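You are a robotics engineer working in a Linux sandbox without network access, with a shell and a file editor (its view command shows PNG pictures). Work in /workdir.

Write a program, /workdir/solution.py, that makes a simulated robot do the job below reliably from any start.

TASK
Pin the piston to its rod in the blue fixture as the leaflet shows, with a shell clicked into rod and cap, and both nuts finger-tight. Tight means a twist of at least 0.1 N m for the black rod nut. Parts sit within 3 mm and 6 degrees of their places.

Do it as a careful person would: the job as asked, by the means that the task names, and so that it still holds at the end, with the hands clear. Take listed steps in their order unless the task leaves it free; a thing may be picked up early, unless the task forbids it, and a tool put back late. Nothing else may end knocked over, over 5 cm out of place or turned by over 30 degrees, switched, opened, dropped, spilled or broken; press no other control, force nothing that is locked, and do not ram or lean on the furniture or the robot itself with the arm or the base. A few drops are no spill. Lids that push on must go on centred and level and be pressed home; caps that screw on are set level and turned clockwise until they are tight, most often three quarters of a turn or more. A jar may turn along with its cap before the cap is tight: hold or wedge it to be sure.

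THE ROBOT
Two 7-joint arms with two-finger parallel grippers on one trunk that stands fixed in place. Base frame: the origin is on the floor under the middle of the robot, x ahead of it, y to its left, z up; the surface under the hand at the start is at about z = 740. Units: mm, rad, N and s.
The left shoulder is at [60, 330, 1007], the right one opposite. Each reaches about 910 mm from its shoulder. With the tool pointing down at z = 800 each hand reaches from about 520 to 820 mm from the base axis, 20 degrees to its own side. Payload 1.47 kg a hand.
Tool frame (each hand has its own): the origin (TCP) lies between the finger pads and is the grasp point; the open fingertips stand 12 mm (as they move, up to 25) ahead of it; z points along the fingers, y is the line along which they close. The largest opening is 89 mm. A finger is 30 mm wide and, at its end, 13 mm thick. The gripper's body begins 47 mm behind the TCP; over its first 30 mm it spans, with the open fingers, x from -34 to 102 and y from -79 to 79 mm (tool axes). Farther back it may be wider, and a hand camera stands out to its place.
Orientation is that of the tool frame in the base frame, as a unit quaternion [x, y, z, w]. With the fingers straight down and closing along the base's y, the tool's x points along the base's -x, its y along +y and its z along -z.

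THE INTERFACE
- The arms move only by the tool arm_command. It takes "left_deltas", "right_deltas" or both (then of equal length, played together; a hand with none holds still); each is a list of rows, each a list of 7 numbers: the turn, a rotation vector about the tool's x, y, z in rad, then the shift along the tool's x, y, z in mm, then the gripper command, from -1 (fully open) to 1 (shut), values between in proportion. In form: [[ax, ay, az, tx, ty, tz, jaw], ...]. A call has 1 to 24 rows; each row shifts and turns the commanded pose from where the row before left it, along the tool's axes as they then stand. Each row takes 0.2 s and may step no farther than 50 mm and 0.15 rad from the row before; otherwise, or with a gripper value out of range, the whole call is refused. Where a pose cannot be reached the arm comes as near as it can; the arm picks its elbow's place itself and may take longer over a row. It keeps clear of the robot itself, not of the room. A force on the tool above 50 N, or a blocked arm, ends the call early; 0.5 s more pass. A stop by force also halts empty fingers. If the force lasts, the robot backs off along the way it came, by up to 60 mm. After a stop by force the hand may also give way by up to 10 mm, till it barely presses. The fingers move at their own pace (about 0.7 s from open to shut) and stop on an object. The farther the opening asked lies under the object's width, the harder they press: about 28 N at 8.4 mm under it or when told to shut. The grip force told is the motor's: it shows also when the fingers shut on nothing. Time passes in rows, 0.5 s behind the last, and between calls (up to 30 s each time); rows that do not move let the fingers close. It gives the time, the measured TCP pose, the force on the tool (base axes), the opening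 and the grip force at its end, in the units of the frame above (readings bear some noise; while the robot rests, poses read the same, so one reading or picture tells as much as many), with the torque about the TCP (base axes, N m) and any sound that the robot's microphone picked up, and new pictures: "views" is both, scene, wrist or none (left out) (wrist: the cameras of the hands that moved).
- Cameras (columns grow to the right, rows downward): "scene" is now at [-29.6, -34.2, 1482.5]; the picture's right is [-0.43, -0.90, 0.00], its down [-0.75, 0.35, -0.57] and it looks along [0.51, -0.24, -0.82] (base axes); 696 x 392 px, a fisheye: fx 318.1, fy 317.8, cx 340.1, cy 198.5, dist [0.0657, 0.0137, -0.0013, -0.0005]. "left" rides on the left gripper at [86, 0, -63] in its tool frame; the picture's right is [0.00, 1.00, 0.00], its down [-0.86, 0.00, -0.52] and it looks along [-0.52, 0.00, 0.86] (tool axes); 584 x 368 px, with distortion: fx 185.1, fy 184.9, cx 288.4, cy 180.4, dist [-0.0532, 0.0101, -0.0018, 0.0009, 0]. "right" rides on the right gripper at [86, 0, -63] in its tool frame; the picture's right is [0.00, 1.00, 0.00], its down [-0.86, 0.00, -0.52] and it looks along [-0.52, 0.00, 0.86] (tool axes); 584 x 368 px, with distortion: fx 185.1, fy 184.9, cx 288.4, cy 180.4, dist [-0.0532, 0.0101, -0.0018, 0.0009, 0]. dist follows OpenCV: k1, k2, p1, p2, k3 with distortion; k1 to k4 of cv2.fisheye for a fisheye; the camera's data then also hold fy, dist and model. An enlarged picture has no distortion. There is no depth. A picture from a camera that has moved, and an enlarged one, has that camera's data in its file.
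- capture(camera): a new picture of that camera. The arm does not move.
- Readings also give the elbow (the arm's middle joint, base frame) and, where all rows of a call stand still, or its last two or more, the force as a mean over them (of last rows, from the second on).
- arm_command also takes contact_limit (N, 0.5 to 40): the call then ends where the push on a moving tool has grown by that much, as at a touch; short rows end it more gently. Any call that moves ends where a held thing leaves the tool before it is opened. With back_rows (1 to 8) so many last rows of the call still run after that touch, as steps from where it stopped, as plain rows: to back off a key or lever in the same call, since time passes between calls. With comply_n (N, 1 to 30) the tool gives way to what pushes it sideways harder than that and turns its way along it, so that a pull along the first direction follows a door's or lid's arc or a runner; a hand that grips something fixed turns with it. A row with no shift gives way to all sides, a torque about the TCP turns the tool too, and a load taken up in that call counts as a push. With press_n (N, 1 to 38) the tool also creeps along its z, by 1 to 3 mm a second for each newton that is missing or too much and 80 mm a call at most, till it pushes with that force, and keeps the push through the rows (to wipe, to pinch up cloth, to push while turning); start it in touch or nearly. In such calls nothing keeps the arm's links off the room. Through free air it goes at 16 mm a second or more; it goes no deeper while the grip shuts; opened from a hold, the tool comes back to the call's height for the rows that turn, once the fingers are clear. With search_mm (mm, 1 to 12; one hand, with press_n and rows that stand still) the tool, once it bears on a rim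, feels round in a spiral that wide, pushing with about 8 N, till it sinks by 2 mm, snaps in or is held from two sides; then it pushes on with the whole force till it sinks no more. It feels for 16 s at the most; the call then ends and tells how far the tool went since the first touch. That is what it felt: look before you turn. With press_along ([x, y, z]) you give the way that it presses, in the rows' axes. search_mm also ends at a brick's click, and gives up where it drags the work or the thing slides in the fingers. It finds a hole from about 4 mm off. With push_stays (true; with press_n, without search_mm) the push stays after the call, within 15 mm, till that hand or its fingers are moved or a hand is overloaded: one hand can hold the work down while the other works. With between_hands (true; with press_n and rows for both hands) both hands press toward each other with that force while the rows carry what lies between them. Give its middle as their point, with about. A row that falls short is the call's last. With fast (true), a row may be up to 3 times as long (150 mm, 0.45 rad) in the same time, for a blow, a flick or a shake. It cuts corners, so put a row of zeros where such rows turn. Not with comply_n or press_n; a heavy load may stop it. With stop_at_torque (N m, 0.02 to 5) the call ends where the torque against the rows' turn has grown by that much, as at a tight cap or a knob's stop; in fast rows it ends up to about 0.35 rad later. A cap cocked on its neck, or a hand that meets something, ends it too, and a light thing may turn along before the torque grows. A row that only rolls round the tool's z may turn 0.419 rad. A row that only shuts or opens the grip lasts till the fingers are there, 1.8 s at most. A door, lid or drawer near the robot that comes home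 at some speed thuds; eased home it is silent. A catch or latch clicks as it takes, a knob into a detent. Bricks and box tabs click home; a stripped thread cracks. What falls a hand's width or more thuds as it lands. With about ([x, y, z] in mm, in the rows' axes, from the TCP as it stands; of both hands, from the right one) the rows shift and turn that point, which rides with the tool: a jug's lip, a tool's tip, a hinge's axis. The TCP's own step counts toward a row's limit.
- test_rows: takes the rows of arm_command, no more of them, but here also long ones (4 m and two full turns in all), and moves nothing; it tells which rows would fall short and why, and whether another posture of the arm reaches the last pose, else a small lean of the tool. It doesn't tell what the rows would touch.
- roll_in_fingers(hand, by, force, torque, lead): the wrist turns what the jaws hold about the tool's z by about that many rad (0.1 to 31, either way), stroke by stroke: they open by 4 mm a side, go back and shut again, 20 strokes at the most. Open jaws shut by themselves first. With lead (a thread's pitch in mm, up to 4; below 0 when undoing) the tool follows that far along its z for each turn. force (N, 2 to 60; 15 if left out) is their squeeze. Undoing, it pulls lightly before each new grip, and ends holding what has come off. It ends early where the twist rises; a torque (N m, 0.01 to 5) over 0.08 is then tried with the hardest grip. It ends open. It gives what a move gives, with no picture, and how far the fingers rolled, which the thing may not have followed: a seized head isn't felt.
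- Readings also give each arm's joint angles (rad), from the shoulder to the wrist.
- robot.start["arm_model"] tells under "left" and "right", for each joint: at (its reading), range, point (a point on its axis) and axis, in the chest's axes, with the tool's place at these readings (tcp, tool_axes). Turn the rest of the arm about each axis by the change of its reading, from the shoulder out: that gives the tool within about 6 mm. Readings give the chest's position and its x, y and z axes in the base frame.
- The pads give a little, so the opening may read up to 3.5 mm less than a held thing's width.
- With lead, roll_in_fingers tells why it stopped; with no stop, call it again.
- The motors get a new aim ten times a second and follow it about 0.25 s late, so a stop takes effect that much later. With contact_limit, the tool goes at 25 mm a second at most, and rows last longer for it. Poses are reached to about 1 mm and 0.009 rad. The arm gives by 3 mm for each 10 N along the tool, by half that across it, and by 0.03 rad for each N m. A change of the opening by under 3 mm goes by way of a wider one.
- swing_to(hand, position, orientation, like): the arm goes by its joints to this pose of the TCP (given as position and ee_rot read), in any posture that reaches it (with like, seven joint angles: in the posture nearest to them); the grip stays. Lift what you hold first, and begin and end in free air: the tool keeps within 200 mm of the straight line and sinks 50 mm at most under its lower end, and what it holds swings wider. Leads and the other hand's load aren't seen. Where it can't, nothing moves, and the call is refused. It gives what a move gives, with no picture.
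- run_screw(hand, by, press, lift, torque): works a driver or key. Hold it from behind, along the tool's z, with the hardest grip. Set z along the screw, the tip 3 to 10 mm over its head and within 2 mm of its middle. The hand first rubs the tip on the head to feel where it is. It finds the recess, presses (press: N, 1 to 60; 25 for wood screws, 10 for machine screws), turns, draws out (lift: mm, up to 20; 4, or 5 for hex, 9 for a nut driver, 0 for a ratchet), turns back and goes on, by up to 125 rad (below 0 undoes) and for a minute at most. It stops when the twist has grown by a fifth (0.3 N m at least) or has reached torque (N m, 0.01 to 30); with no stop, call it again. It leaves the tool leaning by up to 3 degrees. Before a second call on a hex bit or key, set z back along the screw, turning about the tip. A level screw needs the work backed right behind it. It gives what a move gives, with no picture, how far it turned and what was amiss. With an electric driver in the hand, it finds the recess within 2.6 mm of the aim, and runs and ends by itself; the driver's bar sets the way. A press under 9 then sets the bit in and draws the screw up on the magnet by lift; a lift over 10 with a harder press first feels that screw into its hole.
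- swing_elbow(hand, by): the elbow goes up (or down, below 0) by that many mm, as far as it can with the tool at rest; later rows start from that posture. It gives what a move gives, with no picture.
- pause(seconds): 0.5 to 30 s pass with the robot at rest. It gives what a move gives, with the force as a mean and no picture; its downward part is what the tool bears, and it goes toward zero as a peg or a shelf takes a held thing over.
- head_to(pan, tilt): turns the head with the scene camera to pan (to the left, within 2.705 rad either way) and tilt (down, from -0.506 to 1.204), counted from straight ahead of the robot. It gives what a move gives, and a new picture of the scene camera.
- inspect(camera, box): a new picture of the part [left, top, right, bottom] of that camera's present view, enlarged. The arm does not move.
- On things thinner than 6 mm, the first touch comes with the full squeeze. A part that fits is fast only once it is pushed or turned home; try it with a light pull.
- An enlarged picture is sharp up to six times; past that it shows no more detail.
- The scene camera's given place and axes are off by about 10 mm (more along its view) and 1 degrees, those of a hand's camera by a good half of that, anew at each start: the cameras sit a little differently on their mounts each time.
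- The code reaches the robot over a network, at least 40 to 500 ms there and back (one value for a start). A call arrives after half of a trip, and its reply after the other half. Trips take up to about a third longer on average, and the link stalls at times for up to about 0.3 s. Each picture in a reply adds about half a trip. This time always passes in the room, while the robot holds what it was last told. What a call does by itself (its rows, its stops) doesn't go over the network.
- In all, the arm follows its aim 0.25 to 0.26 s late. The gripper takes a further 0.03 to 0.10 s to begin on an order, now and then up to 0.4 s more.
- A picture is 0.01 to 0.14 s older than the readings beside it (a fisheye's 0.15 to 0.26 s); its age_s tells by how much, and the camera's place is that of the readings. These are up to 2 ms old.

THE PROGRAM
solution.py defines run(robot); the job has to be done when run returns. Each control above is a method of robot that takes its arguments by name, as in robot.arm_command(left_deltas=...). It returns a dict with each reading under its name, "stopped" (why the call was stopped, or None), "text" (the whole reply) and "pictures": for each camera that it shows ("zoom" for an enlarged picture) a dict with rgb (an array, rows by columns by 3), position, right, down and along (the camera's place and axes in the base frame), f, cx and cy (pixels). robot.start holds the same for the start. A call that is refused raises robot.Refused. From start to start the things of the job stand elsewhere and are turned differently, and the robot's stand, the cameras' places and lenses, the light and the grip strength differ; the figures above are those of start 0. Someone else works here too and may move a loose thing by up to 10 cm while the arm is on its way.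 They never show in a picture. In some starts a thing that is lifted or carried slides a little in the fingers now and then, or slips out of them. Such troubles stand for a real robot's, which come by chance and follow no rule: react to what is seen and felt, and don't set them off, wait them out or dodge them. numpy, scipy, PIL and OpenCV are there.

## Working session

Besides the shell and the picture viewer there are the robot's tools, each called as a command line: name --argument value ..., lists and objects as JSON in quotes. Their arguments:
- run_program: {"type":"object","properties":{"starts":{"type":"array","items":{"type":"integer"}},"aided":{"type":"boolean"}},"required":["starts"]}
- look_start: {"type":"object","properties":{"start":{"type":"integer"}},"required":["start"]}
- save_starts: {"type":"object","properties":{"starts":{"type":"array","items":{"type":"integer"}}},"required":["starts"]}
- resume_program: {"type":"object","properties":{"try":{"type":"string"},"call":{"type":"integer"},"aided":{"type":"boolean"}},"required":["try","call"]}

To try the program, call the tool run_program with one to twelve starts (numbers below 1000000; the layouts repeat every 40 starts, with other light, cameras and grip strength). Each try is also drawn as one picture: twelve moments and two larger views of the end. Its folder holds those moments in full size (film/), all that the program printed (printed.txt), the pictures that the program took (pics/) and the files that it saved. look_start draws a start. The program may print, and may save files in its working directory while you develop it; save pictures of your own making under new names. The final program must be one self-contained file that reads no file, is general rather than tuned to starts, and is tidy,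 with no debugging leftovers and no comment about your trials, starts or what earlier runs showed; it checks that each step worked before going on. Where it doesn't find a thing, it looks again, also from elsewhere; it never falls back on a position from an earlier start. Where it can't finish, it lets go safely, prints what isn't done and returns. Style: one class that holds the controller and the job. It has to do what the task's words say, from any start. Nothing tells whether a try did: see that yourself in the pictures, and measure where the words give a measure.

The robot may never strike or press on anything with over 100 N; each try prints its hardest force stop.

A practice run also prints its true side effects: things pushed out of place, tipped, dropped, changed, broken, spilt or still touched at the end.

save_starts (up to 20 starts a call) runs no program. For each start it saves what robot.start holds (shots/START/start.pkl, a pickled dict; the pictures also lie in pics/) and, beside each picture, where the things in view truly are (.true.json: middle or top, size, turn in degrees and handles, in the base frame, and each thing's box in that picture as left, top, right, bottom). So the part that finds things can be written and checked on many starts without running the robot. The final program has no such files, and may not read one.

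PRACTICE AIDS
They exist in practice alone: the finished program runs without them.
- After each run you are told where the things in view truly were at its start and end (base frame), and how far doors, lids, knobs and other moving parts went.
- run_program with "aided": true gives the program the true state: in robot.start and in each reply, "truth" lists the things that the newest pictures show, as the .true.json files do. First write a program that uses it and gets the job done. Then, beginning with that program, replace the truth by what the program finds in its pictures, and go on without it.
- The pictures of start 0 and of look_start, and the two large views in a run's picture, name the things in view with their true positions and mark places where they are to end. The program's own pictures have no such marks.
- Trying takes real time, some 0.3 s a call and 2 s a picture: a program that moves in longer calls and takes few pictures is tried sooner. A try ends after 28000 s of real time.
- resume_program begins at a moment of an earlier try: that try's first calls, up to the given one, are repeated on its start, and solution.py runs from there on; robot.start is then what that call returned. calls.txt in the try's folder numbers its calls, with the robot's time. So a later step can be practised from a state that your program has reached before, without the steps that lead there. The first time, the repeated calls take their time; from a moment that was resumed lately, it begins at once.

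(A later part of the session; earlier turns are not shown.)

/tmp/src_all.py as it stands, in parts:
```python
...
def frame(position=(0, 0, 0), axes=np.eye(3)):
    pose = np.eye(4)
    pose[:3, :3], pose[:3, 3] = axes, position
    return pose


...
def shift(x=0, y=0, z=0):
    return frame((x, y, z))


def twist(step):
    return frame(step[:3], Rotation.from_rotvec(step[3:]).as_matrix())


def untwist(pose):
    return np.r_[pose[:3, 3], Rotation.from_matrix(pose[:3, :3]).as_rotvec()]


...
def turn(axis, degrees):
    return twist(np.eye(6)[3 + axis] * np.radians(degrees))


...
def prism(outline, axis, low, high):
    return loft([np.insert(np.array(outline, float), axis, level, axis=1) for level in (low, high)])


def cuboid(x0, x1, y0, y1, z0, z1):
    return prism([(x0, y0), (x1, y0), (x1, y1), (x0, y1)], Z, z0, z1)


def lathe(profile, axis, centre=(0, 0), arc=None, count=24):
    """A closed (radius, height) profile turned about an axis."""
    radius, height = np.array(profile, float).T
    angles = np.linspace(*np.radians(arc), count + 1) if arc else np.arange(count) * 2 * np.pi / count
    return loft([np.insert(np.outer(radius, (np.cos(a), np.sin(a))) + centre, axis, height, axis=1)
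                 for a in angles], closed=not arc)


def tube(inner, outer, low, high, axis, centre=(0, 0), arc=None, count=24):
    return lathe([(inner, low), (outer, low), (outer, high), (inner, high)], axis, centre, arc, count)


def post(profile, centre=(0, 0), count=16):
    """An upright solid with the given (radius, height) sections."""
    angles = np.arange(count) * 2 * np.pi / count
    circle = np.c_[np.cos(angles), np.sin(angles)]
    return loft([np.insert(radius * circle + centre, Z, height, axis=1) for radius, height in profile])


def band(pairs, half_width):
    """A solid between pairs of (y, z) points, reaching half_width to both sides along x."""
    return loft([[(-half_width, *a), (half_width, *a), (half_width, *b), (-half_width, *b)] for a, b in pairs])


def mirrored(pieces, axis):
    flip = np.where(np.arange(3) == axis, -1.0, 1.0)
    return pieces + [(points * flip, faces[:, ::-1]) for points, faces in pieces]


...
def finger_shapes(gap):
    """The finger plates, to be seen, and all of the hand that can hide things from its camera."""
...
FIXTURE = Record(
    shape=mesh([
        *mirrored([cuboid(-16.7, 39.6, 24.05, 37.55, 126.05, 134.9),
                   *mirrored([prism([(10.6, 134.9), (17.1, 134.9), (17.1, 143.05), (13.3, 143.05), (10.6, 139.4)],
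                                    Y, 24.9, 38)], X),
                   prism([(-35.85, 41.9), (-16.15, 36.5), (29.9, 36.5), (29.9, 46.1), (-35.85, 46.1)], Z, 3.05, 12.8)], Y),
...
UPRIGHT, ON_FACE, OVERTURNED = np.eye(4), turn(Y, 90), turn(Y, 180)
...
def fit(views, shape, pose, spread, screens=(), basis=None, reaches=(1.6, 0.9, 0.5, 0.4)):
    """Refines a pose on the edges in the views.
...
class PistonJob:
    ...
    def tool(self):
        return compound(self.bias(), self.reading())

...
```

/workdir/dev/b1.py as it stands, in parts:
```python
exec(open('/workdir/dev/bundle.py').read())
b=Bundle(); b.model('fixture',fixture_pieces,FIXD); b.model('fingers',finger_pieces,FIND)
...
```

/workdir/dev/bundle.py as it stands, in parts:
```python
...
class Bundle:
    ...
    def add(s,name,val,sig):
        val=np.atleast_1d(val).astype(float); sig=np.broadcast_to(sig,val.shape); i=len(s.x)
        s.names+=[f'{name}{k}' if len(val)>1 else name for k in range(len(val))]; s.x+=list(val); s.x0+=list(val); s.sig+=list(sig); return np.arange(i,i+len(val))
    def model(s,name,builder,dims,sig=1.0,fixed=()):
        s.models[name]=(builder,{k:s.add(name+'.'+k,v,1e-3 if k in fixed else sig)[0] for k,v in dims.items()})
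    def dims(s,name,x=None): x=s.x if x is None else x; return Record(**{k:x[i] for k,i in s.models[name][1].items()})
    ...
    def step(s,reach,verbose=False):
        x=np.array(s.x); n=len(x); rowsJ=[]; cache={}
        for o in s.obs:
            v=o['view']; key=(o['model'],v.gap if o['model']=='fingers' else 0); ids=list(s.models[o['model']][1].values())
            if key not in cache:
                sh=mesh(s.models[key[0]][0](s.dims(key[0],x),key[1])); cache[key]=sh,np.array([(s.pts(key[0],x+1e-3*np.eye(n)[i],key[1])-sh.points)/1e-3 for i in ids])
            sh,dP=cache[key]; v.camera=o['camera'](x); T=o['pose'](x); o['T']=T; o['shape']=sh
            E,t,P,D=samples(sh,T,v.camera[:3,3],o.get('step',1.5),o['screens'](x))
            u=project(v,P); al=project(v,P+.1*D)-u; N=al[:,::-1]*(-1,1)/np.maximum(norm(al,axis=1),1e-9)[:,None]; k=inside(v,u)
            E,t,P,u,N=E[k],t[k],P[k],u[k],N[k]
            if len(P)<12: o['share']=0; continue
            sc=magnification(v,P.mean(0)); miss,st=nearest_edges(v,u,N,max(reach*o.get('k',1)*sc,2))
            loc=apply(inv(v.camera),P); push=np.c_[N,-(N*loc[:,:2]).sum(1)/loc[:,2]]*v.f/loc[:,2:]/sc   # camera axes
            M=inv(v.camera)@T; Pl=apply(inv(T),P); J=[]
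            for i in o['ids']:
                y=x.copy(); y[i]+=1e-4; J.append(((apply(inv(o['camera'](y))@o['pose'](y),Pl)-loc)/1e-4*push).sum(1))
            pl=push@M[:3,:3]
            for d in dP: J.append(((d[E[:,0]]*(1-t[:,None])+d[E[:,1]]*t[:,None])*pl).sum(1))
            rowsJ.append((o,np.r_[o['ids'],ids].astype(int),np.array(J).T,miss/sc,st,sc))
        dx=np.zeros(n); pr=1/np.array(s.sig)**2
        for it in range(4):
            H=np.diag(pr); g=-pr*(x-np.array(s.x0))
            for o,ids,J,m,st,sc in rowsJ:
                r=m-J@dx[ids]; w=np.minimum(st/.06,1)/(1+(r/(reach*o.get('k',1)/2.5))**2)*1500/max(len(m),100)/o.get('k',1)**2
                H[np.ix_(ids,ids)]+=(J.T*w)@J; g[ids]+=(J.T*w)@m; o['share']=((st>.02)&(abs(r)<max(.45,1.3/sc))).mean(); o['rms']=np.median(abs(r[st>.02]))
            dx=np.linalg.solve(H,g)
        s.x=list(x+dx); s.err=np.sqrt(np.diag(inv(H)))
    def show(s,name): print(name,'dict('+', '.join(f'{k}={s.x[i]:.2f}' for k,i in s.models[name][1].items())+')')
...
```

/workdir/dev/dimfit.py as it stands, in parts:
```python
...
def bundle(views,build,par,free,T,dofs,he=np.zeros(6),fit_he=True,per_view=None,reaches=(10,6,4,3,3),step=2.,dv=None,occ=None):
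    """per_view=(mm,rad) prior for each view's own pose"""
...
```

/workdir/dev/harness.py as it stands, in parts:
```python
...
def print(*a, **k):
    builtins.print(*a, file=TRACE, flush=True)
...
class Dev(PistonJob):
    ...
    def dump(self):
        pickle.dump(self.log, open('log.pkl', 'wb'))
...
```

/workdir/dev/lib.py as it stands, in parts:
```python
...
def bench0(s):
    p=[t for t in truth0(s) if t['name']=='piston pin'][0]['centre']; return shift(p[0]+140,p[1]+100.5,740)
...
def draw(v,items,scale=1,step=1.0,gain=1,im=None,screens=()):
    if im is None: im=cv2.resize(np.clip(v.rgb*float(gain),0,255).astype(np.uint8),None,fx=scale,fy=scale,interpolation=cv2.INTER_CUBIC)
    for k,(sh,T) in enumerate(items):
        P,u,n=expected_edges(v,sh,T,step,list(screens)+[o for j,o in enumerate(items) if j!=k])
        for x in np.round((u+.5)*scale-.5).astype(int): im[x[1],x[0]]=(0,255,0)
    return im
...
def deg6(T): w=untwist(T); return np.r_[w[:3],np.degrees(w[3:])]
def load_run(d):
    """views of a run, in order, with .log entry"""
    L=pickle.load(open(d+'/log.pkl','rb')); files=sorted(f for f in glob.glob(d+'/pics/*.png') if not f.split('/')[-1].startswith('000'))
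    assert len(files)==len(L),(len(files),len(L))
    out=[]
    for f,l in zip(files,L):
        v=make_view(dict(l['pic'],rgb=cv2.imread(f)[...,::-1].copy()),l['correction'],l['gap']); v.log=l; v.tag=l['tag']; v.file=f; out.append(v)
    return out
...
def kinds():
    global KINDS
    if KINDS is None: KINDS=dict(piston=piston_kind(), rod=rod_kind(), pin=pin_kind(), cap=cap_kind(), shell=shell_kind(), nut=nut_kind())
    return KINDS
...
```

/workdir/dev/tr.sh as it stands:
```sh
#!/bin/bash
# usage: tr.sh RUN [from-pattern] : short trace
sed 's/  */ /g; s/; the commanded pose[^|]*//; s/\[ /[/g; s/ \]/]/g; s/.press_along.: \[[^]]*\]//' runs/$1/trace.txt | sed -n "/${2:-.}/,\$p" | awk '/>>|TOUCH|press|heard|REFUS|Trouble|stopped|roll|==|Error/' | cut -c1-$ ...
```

View /tmp/o.png

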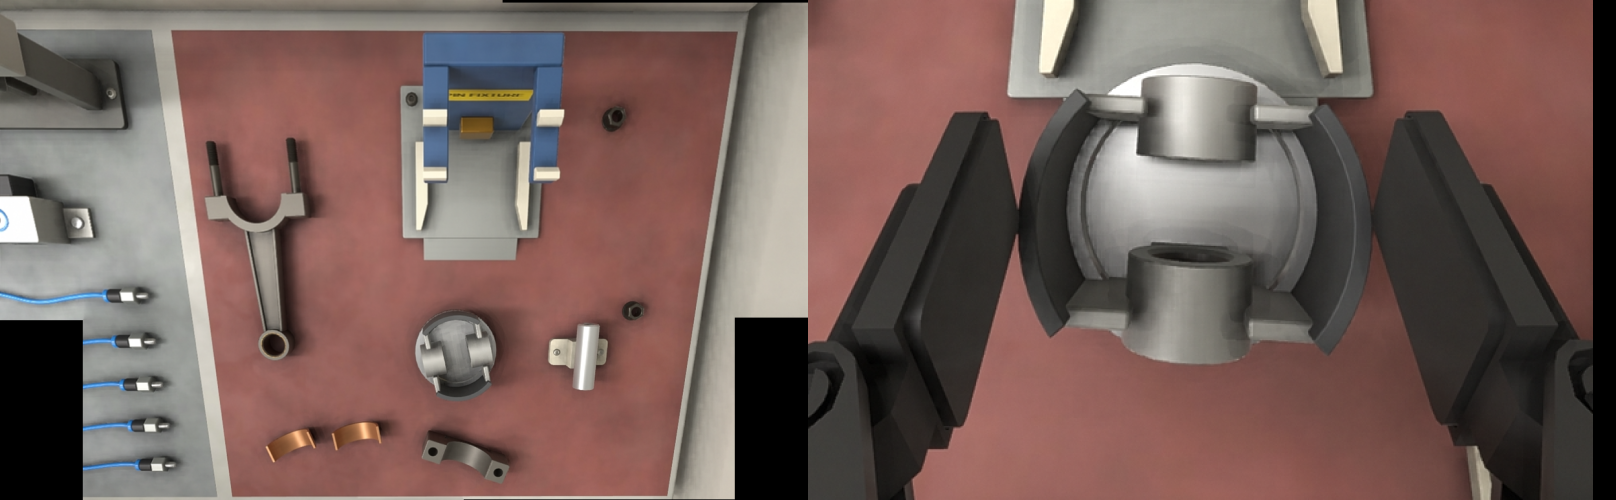

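```bash
cd /workdir && sed -i 's/|heard|REFUS|Trouble/|heard|Trouble/' dev/tr.sh; dev/tr.sh 019_start3 "snapshot piston" | grep -v survey | head -50; echo; dev/tr.sh 019_start20 "snapshot rod" | grep -v survey | W=150 cut -c1-150; python3 - <<'E'
import re,glob,numpy as np
ok=[];bad=[]
for f in glob.glob('runs/01[2-9]*/trace.txt'):
    for l in open(f):
        m=re.search(r'swing .* q \[(.*?)\]',l)
        if m: ok.append([float(x) for x in m.group(1).split()])
        m=re.search(r"REFUSED.*'like': \[(.*?)\].*from \[(.*?)\]",l)
        if m: bad.append([float(x) for x in m.group(1).split(',')]+[float(x) for x in m.group(2).split()])
ok=np.array(ok);bad=np.array(bad); np.set_printoptions(precision=2,suppress=True,linewidth=200)
print(np.sort(ok[:,3])[-12:]); print(bad[bad[:,3]<2.88])
E
```

```text
== snapshot piston call 19
Trouble: the piston is not to be seen.
>> plan piston cost 4.9 skirts t50a-38U -> t50a0U 0.8s
>> see piston share 0.80 n826 change [0.18 0.05 -0.55 0.03 -0.01 0.05] at [-142.59 -1.39 -0.7 0.03 0.14 141.98] [([-142.1, -1.0, 25.1], 52.0, 0)]
>> hand piston share 0.74 n718 change [-0.09 -0.03 -0.02 0.13 -0.06 -0.01] at [-74.99 1.35 44.04 0.17 -0.01 0.25] [([-74.1, 1.8, 70.1], 90.0, 0)]
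 [69] t141 arm_c n6 {'contact_limit': 3} at [-8.08 -0.14 40.72] F[0.4 -0.7 -1.5] M[-0.03 -0.03 -0.04] gap 71.7 stopped in row 6 : TOUCH
 [70] t144 arm_c n13 {'contact_limit': 8} at [-2.88 -0.55 40.62] F[-0.4 0. -0.1] M[0. -0.01 -0.01] gap 71.7 stopped in row 10 : TOUCH
>> piston at stop [0.48 -0.64 2.66 -0.12 0.19 0.08]
>> see piston share 0.81 n817 change [0.05 0.01 0.12 -0.01 -0.03 -0.17] at [0.53 -0.63 2.79 -0.12 0.16 -0.09] [([0.9, -0.3, 29.1], 90.0, 0)]
== snapshot rod call 73
>> plan rod cost 6.5 ends t15a152U -> t75a0D 0.5s
>> see rod share 0.87 n491 change [0.58 0. -0.37 -0.03 -0.03 -0.04] at [14.13 166.26 9.01 111.69 -27.86 111.51] [([-26.7, 188.7, 10.1], -118.0, 90)]
>> hand rod share 0.85 n375 change [0.86 0.4 0.29 -0.18 -0.61 0.09] at [-49.6 0.23 204.1 -0.13 -0.49 0.33] [([-48.1, 0.8, 159.1], -90.0, 1)]
 [101] t194 arm_c n13 {'contact_limit': 6} at [-10.42 0.16 146.81] F[0. -0.4 -3.] M[-0.01 0.05 0.] gap 79.9 stopped in row 13 : TOUCH
>> rod down [0.46 0.14 152.54 -0.16 -0.23 -0.27]
>> see rod share 0.84 n358 change [0.73 -0.03 -0.76 -0.24 0.58 -0.21] at [0.73 -0.03 152.24 -0.24 0.58 -0.21] [([0.9, -0.3, 107.1], -90.0, 0)]
== snapshot pin call 104
>> plan pin cost 5.7 end t20a-180D -> t20a0D 0.8s
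>> see pin share 0.97 n313 change [1.63 -0.29 -0.38 -0. 0.04 -0.06] at [-138.73 -99.92 27. 0.49 0.07 179.91] [([-139.3, -100.0, 27.1], -90.0, 90)]
>> hand pin share 0.95 n247 change [0.38 0.33 1.53 -0.09 0.5 0.1] at [-84.74 -1.3 49.75 0.05 0.27 -0.05] [([-83.1, -1.2, 50.1], 90.0, 91)]
 [133] t241 arm_c n24 {'contact_limit': 7.0} at [-95.12 -0.07 52.52] F[-0.4 1. 0.] M[0.02 0.01 0.01] gap 17.0 stopped in row 8 : TOUCH
>> inserting [-56.43 0.11 29.87 0.41 0.5 -0.03]
 [134] t246 arm_c n3 {'press_n': 14, , 'search_mm': 2.5} at [-89.22 -1.38 56.62] F[0. 0.6 -0.4] M[-0.01 0.03 0.02] gap 0.0 the right tool went since the first touch: [5.5, -1.5, 3.6] | stopp
Trouble: the pin has slipped.
Trouble: the pin is not to be seen.
>> plan pin cost 4.1 end t20a-143D -> t20a0D 0.3s
>> see pin share 0.66 n312 change [-1.24 0.84 0.02 0. 0. -4.35] at [-112.37 104.98 9.12 0.02 0.01 -147.1] [([-110.9, 105.9, 9.1], 123.0, 90)]
>> hand pin share 0.78 n250 change [3.73 0.95 0.05 0.11 -1.52 -0.31] at [-88.75 -0.28 50.66 -0.03 -1.29 0.31] [([-86.1, -0.1, 50.1], -90.0, 89)]
 [189] t313 arm_c n24 {'contact_limit': 7.0} at [-91.6 -0.68 53.89] F[-1.3 0.4 -0.2] M[-0.03 0.03 0.] gap 16.8 stopped in row 8 : TOUCH
>> inserting [-57.47 -0.11 30.45 -0.01 0.38 0.22]
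 [190] t320 arm_c n3 {'press_n': 14, , 'search_mm': 2.5} at [-85.61 -4.79 54.19] F[-0.5 -0.5 -0.2] M[0.03 -0.02 -0.01] gap 0.0 the right tool went since the first touch: [5.9, -4.2, 0.3] | s
Trouble: the pin has slipped.
Trouble: the pin is not to be seen.

== snapshot rod call 73
>> plan rod cost 6.3 ends t0a163U -> t90a0D 0.4s
>> see rod share 0.94 n443 change [0.47 -0.09 -0.43 0.07 0.01 0.01] at [72.12 180.7 8.81 13.38 89.37 -13.43] [([26.2, 194.2, 10.2], -107.0, 90)]
>> hand rod share 0.87 n314 change [-0.56 -0.06 0.94 0.01 -0.4 -0.16] at [-48.75 -0.14 204.72 -0.12 -0.37 -0.08] [([-50.9, -0.8, 158.2], -90.0, 0)]
 [104] t168 arm_c n13 {'contact_limit': 6} at [-12.76 0.06 144.43] F[-0.9 0.3 -2.7] M[-0.11 0.07 0.] gap 80.0 stopped in row 13 : TOUCH
>> rod down [0.86 0.02 153.33 -0.05 -0.5 -0.04]
>> see rod share 0.91 n308 change [0.66 -0.29 -0.89 0.11 0.36 1.22] at [0.66 -0.29 152.11 0.11 0.36 1.22] [([-0.9, 0.2, 107.2], -89.0, 0)]
== snapshot pin call 107
>> plan pin cost 5.3 end t20a-180D -> t20a0D 0.5s
>> see pin share 0.99 n313 change [1.8 -0.62 -0.43 0. -0.03 0.01] at [-138.53 -100.17 26.91 0.58 0.07 179.98] [([-141.1, -100.7, 27.2], -90.0, 90)]
>> hand pin share 0.99 n283 change [-0.36 -0.05 1.21 -0.04 0.12 1.42] at [-83.72 -0.62 50.57 0.56 -0. -1.38] [([-84.0, -0.7, 51.2], 88.0, 90)]
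>> inserting [-21.16 -0.04 30.73 0.02 0.17 0.13]
>> see pin share 0.97 n212 change [-0.7 0.44 0.37 0.02 -0.49 0.4] at [-21.86 0.4 31.09 0.05 -0.33 0.53] [([-21.9, 0.2, 32.2], 90.0, 90)]
== snapshot push call 143
 [156] t242 arm_c n5 {'contact_limit': 15} at [-54.22 0.74 34.33] F[-4.1 0. 2.8] M[-0.03 -0.02 0.02] gap 0.0 stopped in row 5 : TOUCH
>> pin pushed [0.4 0.56 28.75 0.22 0.18 -0.21]
== snapshot shell1 call 157
>> plan shell cost 10.0 t15a-162D -> LAY[-170. -5. 21.7 0. 0. 29.94] 1.0s
>> see shell share 0.99 n365 change [0.25 0.76 -0.78 0.06 -0.11 0.66] at [-258.58 227.16 20.55 -0.24 0.03 17.75] [([-259.7, 226.5, 10.2], -72.0, 0), (
>> hand shell share 0.97 n339 change [0.03 -0.41 0.74 0.01 0.78 -0.04] at [-169.37 -3.93 61.78 0.35 -0.71 29.93] [([-171.0, -3.6, 52.2], -60.0, 0), ([
 [179] t273 arm_c n10 {'contact_limit': 2} at [-165.83 -2.05 34.94] F[0.4 -0.3 0.2] M[0.02 0. 0.03] gap 43.5 stopped in row 9 : TOUCH
>> plan shell cost 1.4 edges t0a-60U -> t0a91U 0.2s
>> see shell share 1.00 n276 change [0.03 -0.44 -0.68 -0.21 -0.11 0.4] at [-169.76 -5.15 20.97 -0.01 -0.34 -149.84] [([-171.0, -4.6, 10.2], -60.0, 0),
>> hand shell share 1.00 n173 change [-0.1 0.22 0.07 0.19 0.14 0.13] at [3.83 3.22 222.4 -0.31 0.08 1.12] [([3.1, 3.2, 212.2], -89.0, 0), ([-234.9, 78
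>> see rod share 0.80 n218 change [-0.27 0.38 0.61 -0.18 -0.02 -0.91] at [0.39 0.09 152.72 -0.07 0.34 0.31] [([-0.9, 0.2, 107.2], -90.0, 0)]
 [205] t302 arm_c n13 {'contact_limit': 3} at [1.85 0.13 162.34] F[-0.3 0.4 0.7] M[0.02 -0.02 0.02] gap 16.9 stopped in row 9 : TOUCH
>> shell down [-4.46 -4.4 9.1 -0.18 -0.04 -0.]
 [209] t309 arm_c n16 {'contact_limit': 4} at [0.95 0.04 165.54] F[0.1 0.7 0.3] M[0. -0.01 0.03] gap 0.0 heard: snap | stopped in row 16 : TOUCH
>> shell touched [0.51 -0.03 -11.25 -127.17 127.23 0.03]
 [210] t312 arm_c n15 {'press_n': 25, } at [2.05 0.23 164.54] F[-9.7 -0.8 24.9] M[-0.01 0.25 -0.02] gap 0.0 
>> shell pressed [1.89 0.16 -12.24 -126.93 126.82 -0.69]
>> see shell share 0.99 n206 change [-0.17 -0.36 0.75 -0.3 -0.23 -0.16] at [0.22 -0.27 153.46 -0.36 0.11 0.15] [([-0.9, 0.2, 143.2], -90.0, 0), ([-234
>> shell seen, snapped True [-0.17 -0.36 0.75 -0.3 -0.22 -0.16]
== snapshot shell2 call 213
>> plan shell cost 9.7 t15a-148D -> LAY[-170. -5. 21.7 0. 0. 29.94] 1.0s
>> see shell share 1.00 n365 change [0.15 0.02 -0.62 0.08 -0.09 0.57] at [-233.78 78.14 20.6 -0.08 0.1 32.34] [([-0.9, 0.2, 143.2], -90.0, 0), ([-234.
>> hand shell share 0.98 n312 change [-0.27 -0.41 0.14 -0.09 0.95 0.04] at [-169.72 -4.42 59.33 0.05 -1.1 29.65] [([-0.9, 0.2, 143.2], -90.0, 0), ([-1
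 [234] t342 arm_c n13 {'contact_limit': 2} at [-166.14 -2.23 32.96] F[0.2 0.1 -0.4] M[0.03 0. -0.03] gap 43.2 stopped in row 12 : TOUCH
>> plan shell cost 1.4 edges t0a-60U -> t1a71U 0.2s
>> see shell share 1.00 n275 change [0.18 -0.65 -0.75 -0.23 -0.13 0.4] at [-170.82 -5.73 20.92 -0.28 0.03 30.28] [([-0.9, 0.2, 143.2], -90.0, 0), ([-1
>> hand shell share 1.00 n194 change [0.52 0.32 0.38 0.48 -1.35 -0.23] at [-193.94 170.09 96.52 1.43 2.44 161.2] [([-0.9, 0.2, 143.2], -90.0, 0), ([-1
>> see cap share 0.95 n275 change [0.75 -0. -0.2 -0.01 -0.13 -0.12] at [-194.64 168.94 27.07 0.45 0.33 161.04] [([-195.8, 168.4, 14.2], -109.0, 0)]
 [261] t371 arm_c n11 {'contact_limit': 3} at [-194.78 170.49 39.8] F[-0.8 0. 0.1] M[0.02 0.01 -0.04] gap 17.2 stopped in row 6 : TOUCH
>> shell down [-1350.34 320.06 10.41 -0.13 0.1 0.12]
Trouble: the shell does not go into the cap.
>> hand shell share 1.00 n205 change [0.15 -0.02 0.1 0.31 0.02 -0.2] at [-193.55 168.17 97.55 1.3 0.41 161.37] [([-0.9, 0.2, 143.2], -90.0, 0), ([-194
>> hand shell share 1.00 n192 change [-0.21 -0.06 0.26 0.14 -0.04 -0.] at [-170.74 -5.06 61.6 0.45 -0.07 119.81] [([-0.9, 0.2, 143.2], -90.0, 0), ([-1
 [269] t382 arm_c n9 {'contact_limit': 2} at [-170.26 -3.63 25.38] F[-0.2 -0.2 0.4] M[0.04 -0.01 -0.02] gap 17.2 stopped in row 9 : TOUCH
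>> plan shell cost 1.3 edges t0a30U -> t0a71U 0.2s
>> see shell share 1.00 n276 change [0.06 0.52 -0.64 0.1 -0.23 -0.08] at [-169.64 -3.14 21.02 0.32 -0.09 -60.09] [([-0.9, 0.2, 143.2], -90.0, 0), ([-1
>> hand shell share 1.00 n200 change [-0.39 -0.2 0.43 0.14 0.67 0.16] at [-195.11 169.92 96.89 0.44 -0.97 160.83] [([-0.9, 0.2, 143.2], -90.0, 0), ([-
>> see cap share 0.94 n284 change [0.09 -0.32 0.01 -0.03 -0.08 -0.04] at [-195.14 168.77 26.91 0.39 0.34 161.06] [([-195.8, 168.4, 14.2], -109.0, 0)]
 [295] t409 arm_c n11 {'contact_limit': 3} at [-196.86 170.59 38.47] F[0.1 -0.2 -0.6] M[0.01 0.01 -0.05] gap 17.2 stopped in row 7 : TOUCH
>> shell down [-1349.11 321.49 9.07 0.06 0.18 0.21]
 [299] t415 arm_c n17 {'contact_limit': 4} at [-194.26 169.69 41.87] F[0. -0.4 1.] M[-0.03 -0.02 0.02] gap 0.1 stopped in row 14 : TOUCH
>> shell touched [-0.37 -0.84 -9.11 -126.8 126.94 0.39]
 [300] t419 arm_c n15 {'press_n': 25, } at [-191.67 169.29 39.87] F[-7.8 -8.4 25.1] M[0.09 0.12 0.05] gap 0.1 heard: snap
>> shell pressed [-3.07 -1.54 -11.1 -127.19 127.33 0.07]
>> see shell share 1.00 n227 change [0.8 1.06 0.9 -0.57 -0.06 1.07] at [-194.35 169.83 27.81 0.17 1.13 162.12] [([-0.9, 0.2, 143.2], -90.0, 0), ([-195
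>> shell seen, snapped True [-0.41 -1.26 0.9 0.52 0.25 1.06]
== snapshot cap call 303
>> plan cap cost 10.5 t60a-18U -> LAY[-177.75 22.53 10. -46.68 80.95 46.68] 3.5s
>> see cap share 0.93 n586 change [0.74 -0.5 0.25 -0.03 -0.09 -0.25] at [-194.32 170.05 27.03 0.35 0.34 161.95] [([-195.8, 170.4, 14.2], -108.0, 0)]
>> hand cap share 0.98 n555 change [0.53 -0.14 0.19 -0.02 0.4 0.1] at [-176.76 22.03 47.14 -46.61 80.65 46.05] [([-184.9, 9.4, 48.2], -31.0, 90)]
 [328] t459 arm_c n13 {'contact_limit': 2} at [-178.6 20.28 21.98] F[-0.3 -0.1 -2.6] M[0.02 -0.01 -0.03] gap 79.9 stopped in row 13 : TOUCH
>> plan cap cost 4.9 t0a60U -> t90a0D 0.6s
>> see cap share 0.85 n565 change [0.06 -0.08 -0.77 0.02 -0.01 0.04] at [-176.42 23.75 9.04 -90.96 -52.4 -90.85] [([-184.9, 11.4, 10.2], -30.0, 90)]
>> hand cap share 0.93 n566 change [0.2 -0.01 0.22 -0.18 0.29 -0.17] at [0.5 0.59 212.25 0.71 -179.28 0.47] [([-0.9, 0.2, 228.2], 90.0, 179)]
>> see rod share 0.90 n159 change [0.12 -0.29 -0.23 0.13 -0.12 -0.23] at [0.51 -0.2 152.48 0.06 0.22 0.08] [([-0.9, 0.2, 107.2], -90.0, 0)]
 [358] t500 arm_c n9 {'contact_limit': 6.0} at [-11.42 0.3 171.38] F[0. -0.5 -1.] M[-0.11 -0.02 0.] gap 80.3 stopped in row 9 : TOUCH
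>> inserting [0.5 0.32 153.51 0.18 179.93 -0.05]
>> see cap share 0.96 n367 change [0.99 0.59 1.15 -0.03 -0.22 -0.44] at [1.5 0.4 153.63 -0.56 -180. -0.06] [([-0.9, 0.2, 168.2], 90.0, 180)]
== snapshot nut1 call 361
>> plan nut None 0.5s
>> plan nut None 0.5s
Trouble: no grip was found for the nut.
>> plan nut None 0.5s
>> plan nut None 0.5s
Trouble: no grip was found for the nut.
>> plan nut None 0.8s
>> plan nut None 0.7s
Trouble: no grip was found for the nut.
>> plan nut None 0.7s
>> plan nut None 0.6s
Trouble: no grip was found for the nut.
[2.91 2.91 2.92 2.92 2.92 2.94 2.94 2.95 2.97 2.97 3.   3.01]
[[-0.4  -0.17  0.8   2.66  0.13 -0.32 -1.39  0.39  0.21  0.04  2.33  0.05  0.35 -0.15]
 [-0.39 -0.17  0.8   2.66  0.13 -0.32 -1.38  0.4   0.21  0.03  2.32  0.05  0.35 -0.14]
 [ 0.42  0.21  0.01  2.31  0.05  0.36 -0.14 -1.35 -1.52  1.33  2.91 -0.61 -1.17 -1.54]
 [-0.46 -0.65  0.67  2.61 -0.28 -0.41 -0.84 -1.35 -1.52  1.33  2.91 -0.61 -1.17 -1.54]
 [-0.38 -0.17  0.79  2.66  0.13 -0.32 -1.38  0.41  0.21  0.02  2.33  0.05  0.35 -0.14]
 [ 0.85  0.5  -0.96  2.03 -2.35 -0.57 -0.61  0.85  0.05 -0.74  2.44 -2.37  0.32  0.46]
 [ 0.55  0.15 -0.09  2.31 -0.55  1.   -0.74  0.05 -0.14  0.46  2.87 -2.28  0.7   2.83]
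 [ 0.55  0.15 -0.09  2.31 -0.55  1.   -0.74  0.05 -0.14  0.46  2.87 -2.28  0.7   2.83]
 [-0.56  0.37  0.63  2.82  0.09 -1.31  2.92 -0.44 -0.4   0.87  2.88  0.37 -0.31  0.87]
 [ 0.88  0.3  -1.04  2.25 -2.46 -0.47 -0.67  0.38 -0.06  0.04  2.5  -0.94  0.53 -0.33]
 [ 0.88  0.3  -1.04  2.25 -2.46 -0.47 -0.67  0.53  0.12 -0.39  2.38 -1.7   0.04 -0.5 ]]
```

```bash
cd /workdir && cat > dev/b2.py <<'E'
exec(open('/workdir/dev/bundle.py').read())
FIXD=dict(ax=-16.68,u0=39.61,u1=55.06,ay0=24.05,ay1=37.53,az0=126.04,az1=134.88,lc=0,l0=10.62,l1=17.09,l2=13.33,lz=143.04,lz2=139.43,ly0=24.94,ly1=38,rx0=-35.85,rx1=-16.16,rx2=29.91,ry0=36.49,ry1=46.08,ry2=41.93,rz=12.77,pz=3.04,px0=-41.09,px1=71.85,py=58.05,mx=-59.99,my=40.22,bx=29.68,by=11.73,bz0=23.17,bz1=42.22,ty=30.28,tz0=79.03,tz1=99.54)
FIND=dict(y0=9.2,dz=.85,h=15.7,c=2.2,p0=.16,p1=2.15,p2=7.15,p3=14.1,L=39.4,hp=14.63,ep=1.1,cp=1.9,Lp=38.3,hb=7.5,eb=7.2)
def piston_p(d,g):
    crown = lathe([(0.1, 0), (d.R, 0), (d.R, d.h), (d.ri, d.h), (d.ri, d.hi), (0.1, d.hi)], Z, count=36)
    skirts = mirrored([tube(d.rs, d.R2, d.h, d.H, Z, arc=(90-d.a*1.6, 90+d.a*1.6), count=10)], Y)
    return [crown,*skirts,*mirrored([tube(d.bi, d.bo, d.x0, d.x1, X, (0, d.bz)), *mirrored([cuboid(d.w0, d.w1, 11, 26, d.hi, d.wz)], Y)], X)]
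def shell_p(d,g): return [prism([(d.ro*np.cos(a),-d.ro*np.sin(a)) for a in np.linspace(d.e/20,np.pi-d.e/20,21)],X,0,0)][:0]+[tube(d.ri,d.ro,-d.w,d.w,X,arc=(180+d.e*2.75,360-d.e*2.75),count=20)]
def rod_p(d,g):
    arc=lambda r,a:(r*np.cos(a),-r*np.sin(a)); corner=np.arcsin(d.hb/d.R)
    pairs = [((d.r, 0), (d.L, 0)), (arc(d.r, corner / 3), (d.L, -d.hb)), (arc(d.r, corner * 2 / 3), (31, -d.hb))]
    pairs += [(arc(d.r, a), arc(d.R, a)) for a in np.linspace(corner, np.pi / 2, 6)]
    pairs += [((-a[0], a[1]), (-b[0], b[1])) for a, b in pairs[-2::-1]]
    stud = post([(d.sr, 0), (d.sr, d.sl - 1), (d.st, d.sl)], (0, d.sy), 12)
    return [band(pairs, d.w), tube(d.ei, d.er, -d.ew, d.ew, X, (0, -d.d), count=20), *mirrored([stud], Y), prism([(-d.s0, -23), (d.s0, -23), (d.s1, -116), (-d.s1, -116)], X, -d.sw, d.sw)]
def cap_p(d,g):
    bore = [(d.r * np.cos(a), -d.r * np.sin(a)) for a in np.linspace(0, np.pi, 17)]
    pairs = [((y, z), (y, -d.ht if 1<i<17 else -d.hb)) for i,(y, z) in enumerate([(d.L, 0), *bore, (-d.L, 0)])]
    return [band(pairs, d.w), *mirrored([post([(d.hr, z - 0.05), (d.hr, z + 0.05)], (0, d.hy)) for z in (0, -d.hb)], Y)]
def pin_p(d,g): return [lathe([(d.ri, -d.l), (d.r-d.c, -d.l), (d.r, d.c-d.l), (d.r, d.l-d.c), (d.r-d.c, d.l), (d.ri, d.l)], X)]
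def nut_p(d,g): return [post([(d.fr, 0), (d.fr, d.fh)], count=20), post([(d.r, d.fh), (d.r, d.h)], count=6), post([(d.ri, d.h-.05), (d.ri, d.h+.05)])]
DIMS=dict(piston=(piston_p,dict(R=36,R2=36,h=16,ri=28.8,hi=11.6,rs=32.2,H=49.5,a=26,bi=9.5,bo=14.5,x0=11,x1=30,bz=27.7,w0=19.6,w1=23.5,wz=43.3)),
 shell=(shell_p,dict(ri=19.7,ro=21.7,w=8.5,e=.36)), rod=(rod_p,dict(r=22,R=29,L=40,w=10,hb=18,sy=32,sr=3.6,st=2.6,sl=41.5,d=122,er=13.5,ei=9.35,ew=9.5,s0=13,s1=8.1,sw=6.7)),
 cap=(cap_p,dict(r=22,L=40,w=10,hb=26.5,ht=29,hy=32,hr=4.4)), pin=(pin_p,dict(r=9,l=28,c=1.2,ri=5.8)), nut=(nut_p,dict(fr=8.5,fh=2.2,r=7.5,h=10.5,ri=4.3)))
b=Bundle(); b.model('fixture',fixture_pieces,FIXD,fixed=('lc',)); b.model('fingers',finger_pieces,FIND)
for k,(f,d) in DIMS.items(): b.model(k,f,d)
R={}; K=kinds(); cache={}
def level(name,x,rest):
    d=b.dims(name,x); up=rest[2,2]
    return dict(piston=lambda:0,nut=lambda:0,pin=lambda:d.r,rod=lambda:d.w,cap=lambda:d.ht if up>.9 else d.w if up>-.9 else 0,shell=lambda:d.ro)[name]()
for dname in sorted(sum([glob.glob(f'runs/{p}_*') for p in sys.argv[2:]],[])):
    try: V=load_run(dname)
    except Exception as e: continue
    ov=[v for v in V if v.tag=='over']
    if not ov or not any(v.tag=='fix' for v in V): continue
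    old=int(dname[5:8])<18; s=int(dname.split('start')[1]); B0=ov[0].log['bench']@shift(1.75*old); C0=ov[0].log['correction']; yaw=untwist(B0)[5]
    ic=b.add(f'c{s}_',untwist(C0),[8,8,8,.02,.02,.02]); ib=b.add(f'b{s}_',[*B0[:3,3],0,0,yaw],[5,5,float(sys.argv[1]),1e-4,1e-4,.02]); R[dname]=(s,ic,ib,[]); seen={}
    for v in V:
        if v.tag in('fix','fingers'):
            iv=b.add('v',np.zeros(6),[.2,.2,.2,.0005,.0005,.0005] if v.tag=='fix' else 1e-5)
            cam=lambda x,v=v,ic=ic,iv=iv: v.given@twist(x[ic])@twist(x[iv])
            if v.tag=='fix': b.obs.append(dict(view=v,model='fixture',camera=cam,pose=lambda x,ib=ib:twist(x[ib]),ids=np.r_[ic,ib,iv],step=2,screens=lambda x,v=v:[(finger_shapes(v.gap).whole,v.tool)]))
            else: b.obs.append(dict(view=v,model='fingers',camera=cam,pose=lambda x,v=v:v.tool,ids=ic,step=.8,k=.6,screens=lambda x,v=v:[(finger_shapes(v.gap).links,v.tool)]))
        elif 'fit' in v.log:
            kind,name=v.tag.split(); T=v.log['fit']; seen[v.tag]=seen.get(v.tag,0)+1
            if seen[v.tag]>3: continue
            others=[(K[n].shape,v.tool@h if h is not None else P) for i,(n,P,h,_) in enumerate(v.log['parts']) if i!=v.log['part'] and P is not None and (h is not None or norm(P[:3,3]-T[:3,3])<140)]
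            scr=[(finger_shapes(v.gap).whole,v.tool),(FIXTURE.shape,B0),*others]
            if fit([v],K[name].shape,T,(1,1,1,1,1,1),lambda _:scr,reaches=(.5,)).share<.65: continue
            iv=b.add('v',np.zeros(6),[.2,.2,.2,.0005,.0005,.0005] if kind=='see' else 1e-5); cam=lambda x,v=v,ic=ic,iv=iv: v.given@twist(x[ic])@twist(x[iv])
            loc=inv(B0)@T; rest=min(K[name].rests+[OVERTURNED@ON_FACE],key=lambda r:norm(r[2,:3]-loc[2,:3])); lv=level(name,np.array(b.x),rest)
            on=kind=='see' and abs(loc[2,3]-lv)<2.3 and norm(rest[2,:3]-loc[2,:3])<.1
            if on:
                yw=np.degrees(untwist(frame((0,0,0),(T@inv(rest))[:3,:3]))[5]); ip=b.add('p',[T[0,3],T[1,3],yw],[3,3,3])
                pose=lambda x,ip=ip,ib=ib,name=name,rest=frame((0,0,0),rest[:3,:3]): shift(x[ip[0]],x[ip[1]],x[ib[2]]+level(name,x,rest))@turn(Z,x[ip[2]])@rest
                ids=np.r_[ic,iv,ib[2],ip]; ids=np.r_[ids]; extra=True
            else:
                ip=b.add('p',np.zeros(6),[2,2,2,.02,.02,.02]); pose=lambda x,ip=ip,T=T:T@twist(x[ip]); ids=np.r_[ic,iv,ip]
            b.obs.append(dict(view=v,model=name,camera=cam,pose=pose,ids=ids,step=max(.5,K[name].size/90),k=.7,screens=lambda x,scr=scr:scr,on=on,B=ib,run=dname,rest=rest))
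# the rest height depends on the dims: move the model's points with it
pts0=Bundle.pts
print(len(b.x),'unknowns',len(b.obs),'views')
def step(reach):
    for o in b.obs:
        if o.get('on') and 'ids0' not in o:
            o['ids0']=o['ids']; key=dict(pin='r',rod='w',shell='ro',cap='ht' if o['rest'][2,2]>.9 else 'w').get(o['model'])
            if key: o['ids']=np.r_[o['ids'],b.models[o['model']][1][key]]
    b.step(reach)
for r in (1.6,1.2,1,.8,.7,.6,.6): step(r)
for k in b.models: b.show(k)
x=np.array(b.x)
for d,(s,ic,ib,iv) in R.items(): print(d,deg6(twist(x[ic])),'bench-true',deg6(inv(bench0(s))@twist(x[ib])))
for k in b.models: print(k,[round(o['share'],2) for o in b.obs if o['model']==k][:16])
for o in b.obs:
    if o.get('on') is False and o['view'].tag.startswith('see'): print(o['run'][5:],o['view'].tag,deg6(inv(twist(x[o['B']]))@o['T']))
ims=[]
for k in DIMS:
    for o in [o for o in b.obs if o['model']==k][:2]:
        im=draw(o['view'],[(o['shape'],o['T'])],1.5,.7,1.3,screens=o['screens'](x)); ims.append(im)
pickle.dump(ims,open('/tmp/ims.pkl','wb'))
E
python3 - <<'E'
p='/workdir/dev/bundle.py'; s=open(p).read()
s=s.replace("H[np.ix_(ids,ids)]+=(J.T*w)@J; g[ids]+=(J.T*w)@m;","np.add.at(H,np.ix_(ids,ids),(J.T*w)@J); np.add.at(g,ids,(J.T*w)@m);")
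open(p,'w').write(s)
E
time python3 dev/b2.py 1.5 016 019 015 012 010
```

```text
2157 unknowns 225 views
fixture dict(ax=-16.71, u0=39.68, u1=55.18, ay0=24.22, ay1=37.58, az0=126.24, az1=135.45, lc=0.00, l0=10.51, l1=17.16, l2=13.36, lz=143.50, lz2=139.45, ly0=24.99, ly1=38.09, rx0=-35.92, rx1=-16.21, rx2=29.96, ry0=36.55, ry1=46.18, ry2=41.99, rz=13.00, pz=3.19, px0=-41.19, px1=71.99, py=58.19, mx=-60.15, my=40.32, bx=29.74, by=11.68, bz0=23.12, bz1=42.60, ty=30.18, tz0=79.41, tz1=100.05)
fingers dict(y0=9.17, dz=0.60, h=15.77, c=2.23, p0=0.17, p1=2.14, p2=7.16, p3=14.13, L=39.47, hp=14.67, ep=1.06, cp=1.94, Lp=38.32, hb=7.48, eb=7.14)
piston dict(R=36.02, R2=35.89, h=15.65, ri=28.86, hi=11.14, rs=32.23, H=49.39, a=26.12, bi=9.43, bo=14.52, x0=10.81, x1=28.89, bz=27.59, w0=19.57, w1=23.25, wz=43.52)
shell dict(ri=19.64, ro=21.55, w=8.43, e=0.34)
rod dict(r=21.97, R=29.01, L=39.65, w=9.64, hb=17.59, sy=32.04, sr=3.63, st=2.83, sl=40.91, d=122.02, er=13.56, ei=9.60, ew=9.40, s0=13.18, s1=8.21, sw=6.10)
cap dict(r=22.06, L=39.36, w=9.95, hb=26.50, ht=28.14, hy=32.10, hr=4.41)
pin dict(r=9.03, l=28.25, c=1.19, ri=5.78)
nut dict(fr=8.50, fh=2.20, r=7.50, h=10.50, ri=4.30)
runs/010_start17 [-3.13 -2.29  0.41 -0.03  0.41  0.02] bench-true [ 0.67  0.63 -0.77  0.   -0.   -0.  ]
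runs/010_start20 [-0.61  1.15  5.6   0.03 -0.21  0.7 ] bench-true [ 0.91  0.28 -1.07  0.   -0.    0.11]
runs/010_start3 [ 3.93  4.3   1.68 -0.16  0.09  0.08] bench-true [-0.9  -0.25 -0.6  -0.   -0.    0.06]
runs/012_start17 [-3.14 -2.34  0.33 -0.04  0.41  0.02] bench-true [ 0.65  0.53 -0.66  0.   -0.    0.  ]
runs/012_start20 [-0.59  1.13  5.62  0.02 -0.22  0.72] bench-true [ 0.9   0.29 -0.97 -0.   -0.    0.08]
runs/012_start3 [ 3.91  4.35  1.8  -0.15  0.09  0.06] bench-true [-0.92 -0.25 -0.7  -0.   -0.    0.1 ]
runs/015_start0 [ 5.25 -2.47 -0.92 -0.02 -0.1  -0.34] bench-true [ 0.39  0.34 -0.69 -0.   -0.    0.04]
runs/015_start17 [-3.16 -2.3   0.43 -0.04  0.42  0.01] bench-true [ 0.74  0.5  -0.65  0.   -0.    0.02]
runs/015_start20 [-0.57  1.07  5.55  0.01 -0.22  0.72] bench-true [ 0.92  0.3  -0.83  0.   -0.    0.09]
runs/015_start3 [ 3.89  4.34  1.73 -0.14  0.1   0.06] bench-true [-0.82 -0.25 -0.64 -0.   -0.    0.09]
runs/016_start0 [ 5.22 -2.52 -0.96 -0.03 -0.08 -0.35] bench-true [ 0.35  0.24 -0.66 -0.   -0.    0.06]
runs/016_start20 [-0.58  1.11  5.59  0.01 -0.22  0.71] bench-true [ 0.92  0.34 -0.88 -0.   -0.    0.09]
runs/016_start3 [ 3.91  4.29  1.7  -0.16  0.1   0.08] bench-true [-0.9  -0.23 -0.65 -0.   -0.    0.07]
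runs/019_start0 [ 5.24 -2.59 -1.   -0.05 -0.09 -0.35] bench-true [ 0.38  0.26 -0.65 -0.   -0.    0.05]
runs/019_start17 [-3.15 -2.35  0.31 -0.05  0.41  0.02] bench-true [ 0.72  0.54 -0.66  0.   -0.    0.02]
runs/019_start20 [-0.6   1.12  5.61  0.01 -0.21  0.72] bench-true [ 0.91  0.3  -0.95  0.   -0.    0.08]
runs/019_start3 [ 3.89  4.36  1.75 -0.15  0.09  0.05] bench-true [-0.96 -0.16 -0.62 -0.   -0.    0.09]
fixture [np.float64(0.87), np.float64(0.92), np.float64(0.89), np.float64(0.87), np.float64(0.9), np.float64(0.84), np.float64(0.91), np.float64(0.91), np.float64(0.88), np.float64(0.9), np.float64(0.83), np.float64(0.89), np.float64(0.86), np.float64(0.84), np.float64(0.87), np.float64(0.87)]
fingers [np.float64(0.89), np.float64(0.99), np.float64(0.88), np.float64(0.99), np.float64(0.88), np.float64(0.97), np.float64(0.9), np.float64(0.99), np.float64(0.87), np.float64(0.98), np.float64(0.87), np.float64(0.98), np.float64(0.87), np.float64(0.98), np.float64(0.9), np.float64(0.99)]
piston [np.float64(0.91), np.float64(0.9), np.float64(0.89), np.float64(0.89), np.float64(0.95), np.float64(0.94), np.float64(0.88), np.float64(0.84), np.float64(0.89), np.float64(0.89), np.float64(0.9), np.float64(0.89), np.float64(0.91), np.float64(0.96), np.float64(0.95), np.float64(0.88)]
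shell [np.float64(1.0), np.float64(1.0), np.float64(0.76), np.float64(1.0), np.float64(0.97), np.float64(1.0), np.float64(0.99), np.float64(0.94), np.float64(1.0), np.float64(1.0), np.float64(0.99), np.float64(0.94)]
rod [np.float64(0.89), np.float64(0.92), np.float64(0.9), np.float64(0.89), np.float64(0.94), np.float64(0.9), np.float64(0.82), np.float64(0.86), np.float64(0.87), np.float64(0.84), np.float64(0.86), np.float64(0.84), np.float64(0.92), np.float64(0.89), np.float64(0.94), np.float64(0.92)]
cap [np.float64(0.88), np.float64(0.94), np.float64(0.94), np.float64(0.88), np.float64(0.98), np.float64(0.9)]
pin [np.float64(0.87), np.float64(0.97), np.float64(0.94), np.float64(0.99), np.float64(0.99), np.float64(0.98), np.float64(0.97), np.float64(0.95), np.float64(0.67), np.float64(0.79)]
nut []
real	1m14.396s
user	1m39.580s
sys	0m3.234s
```

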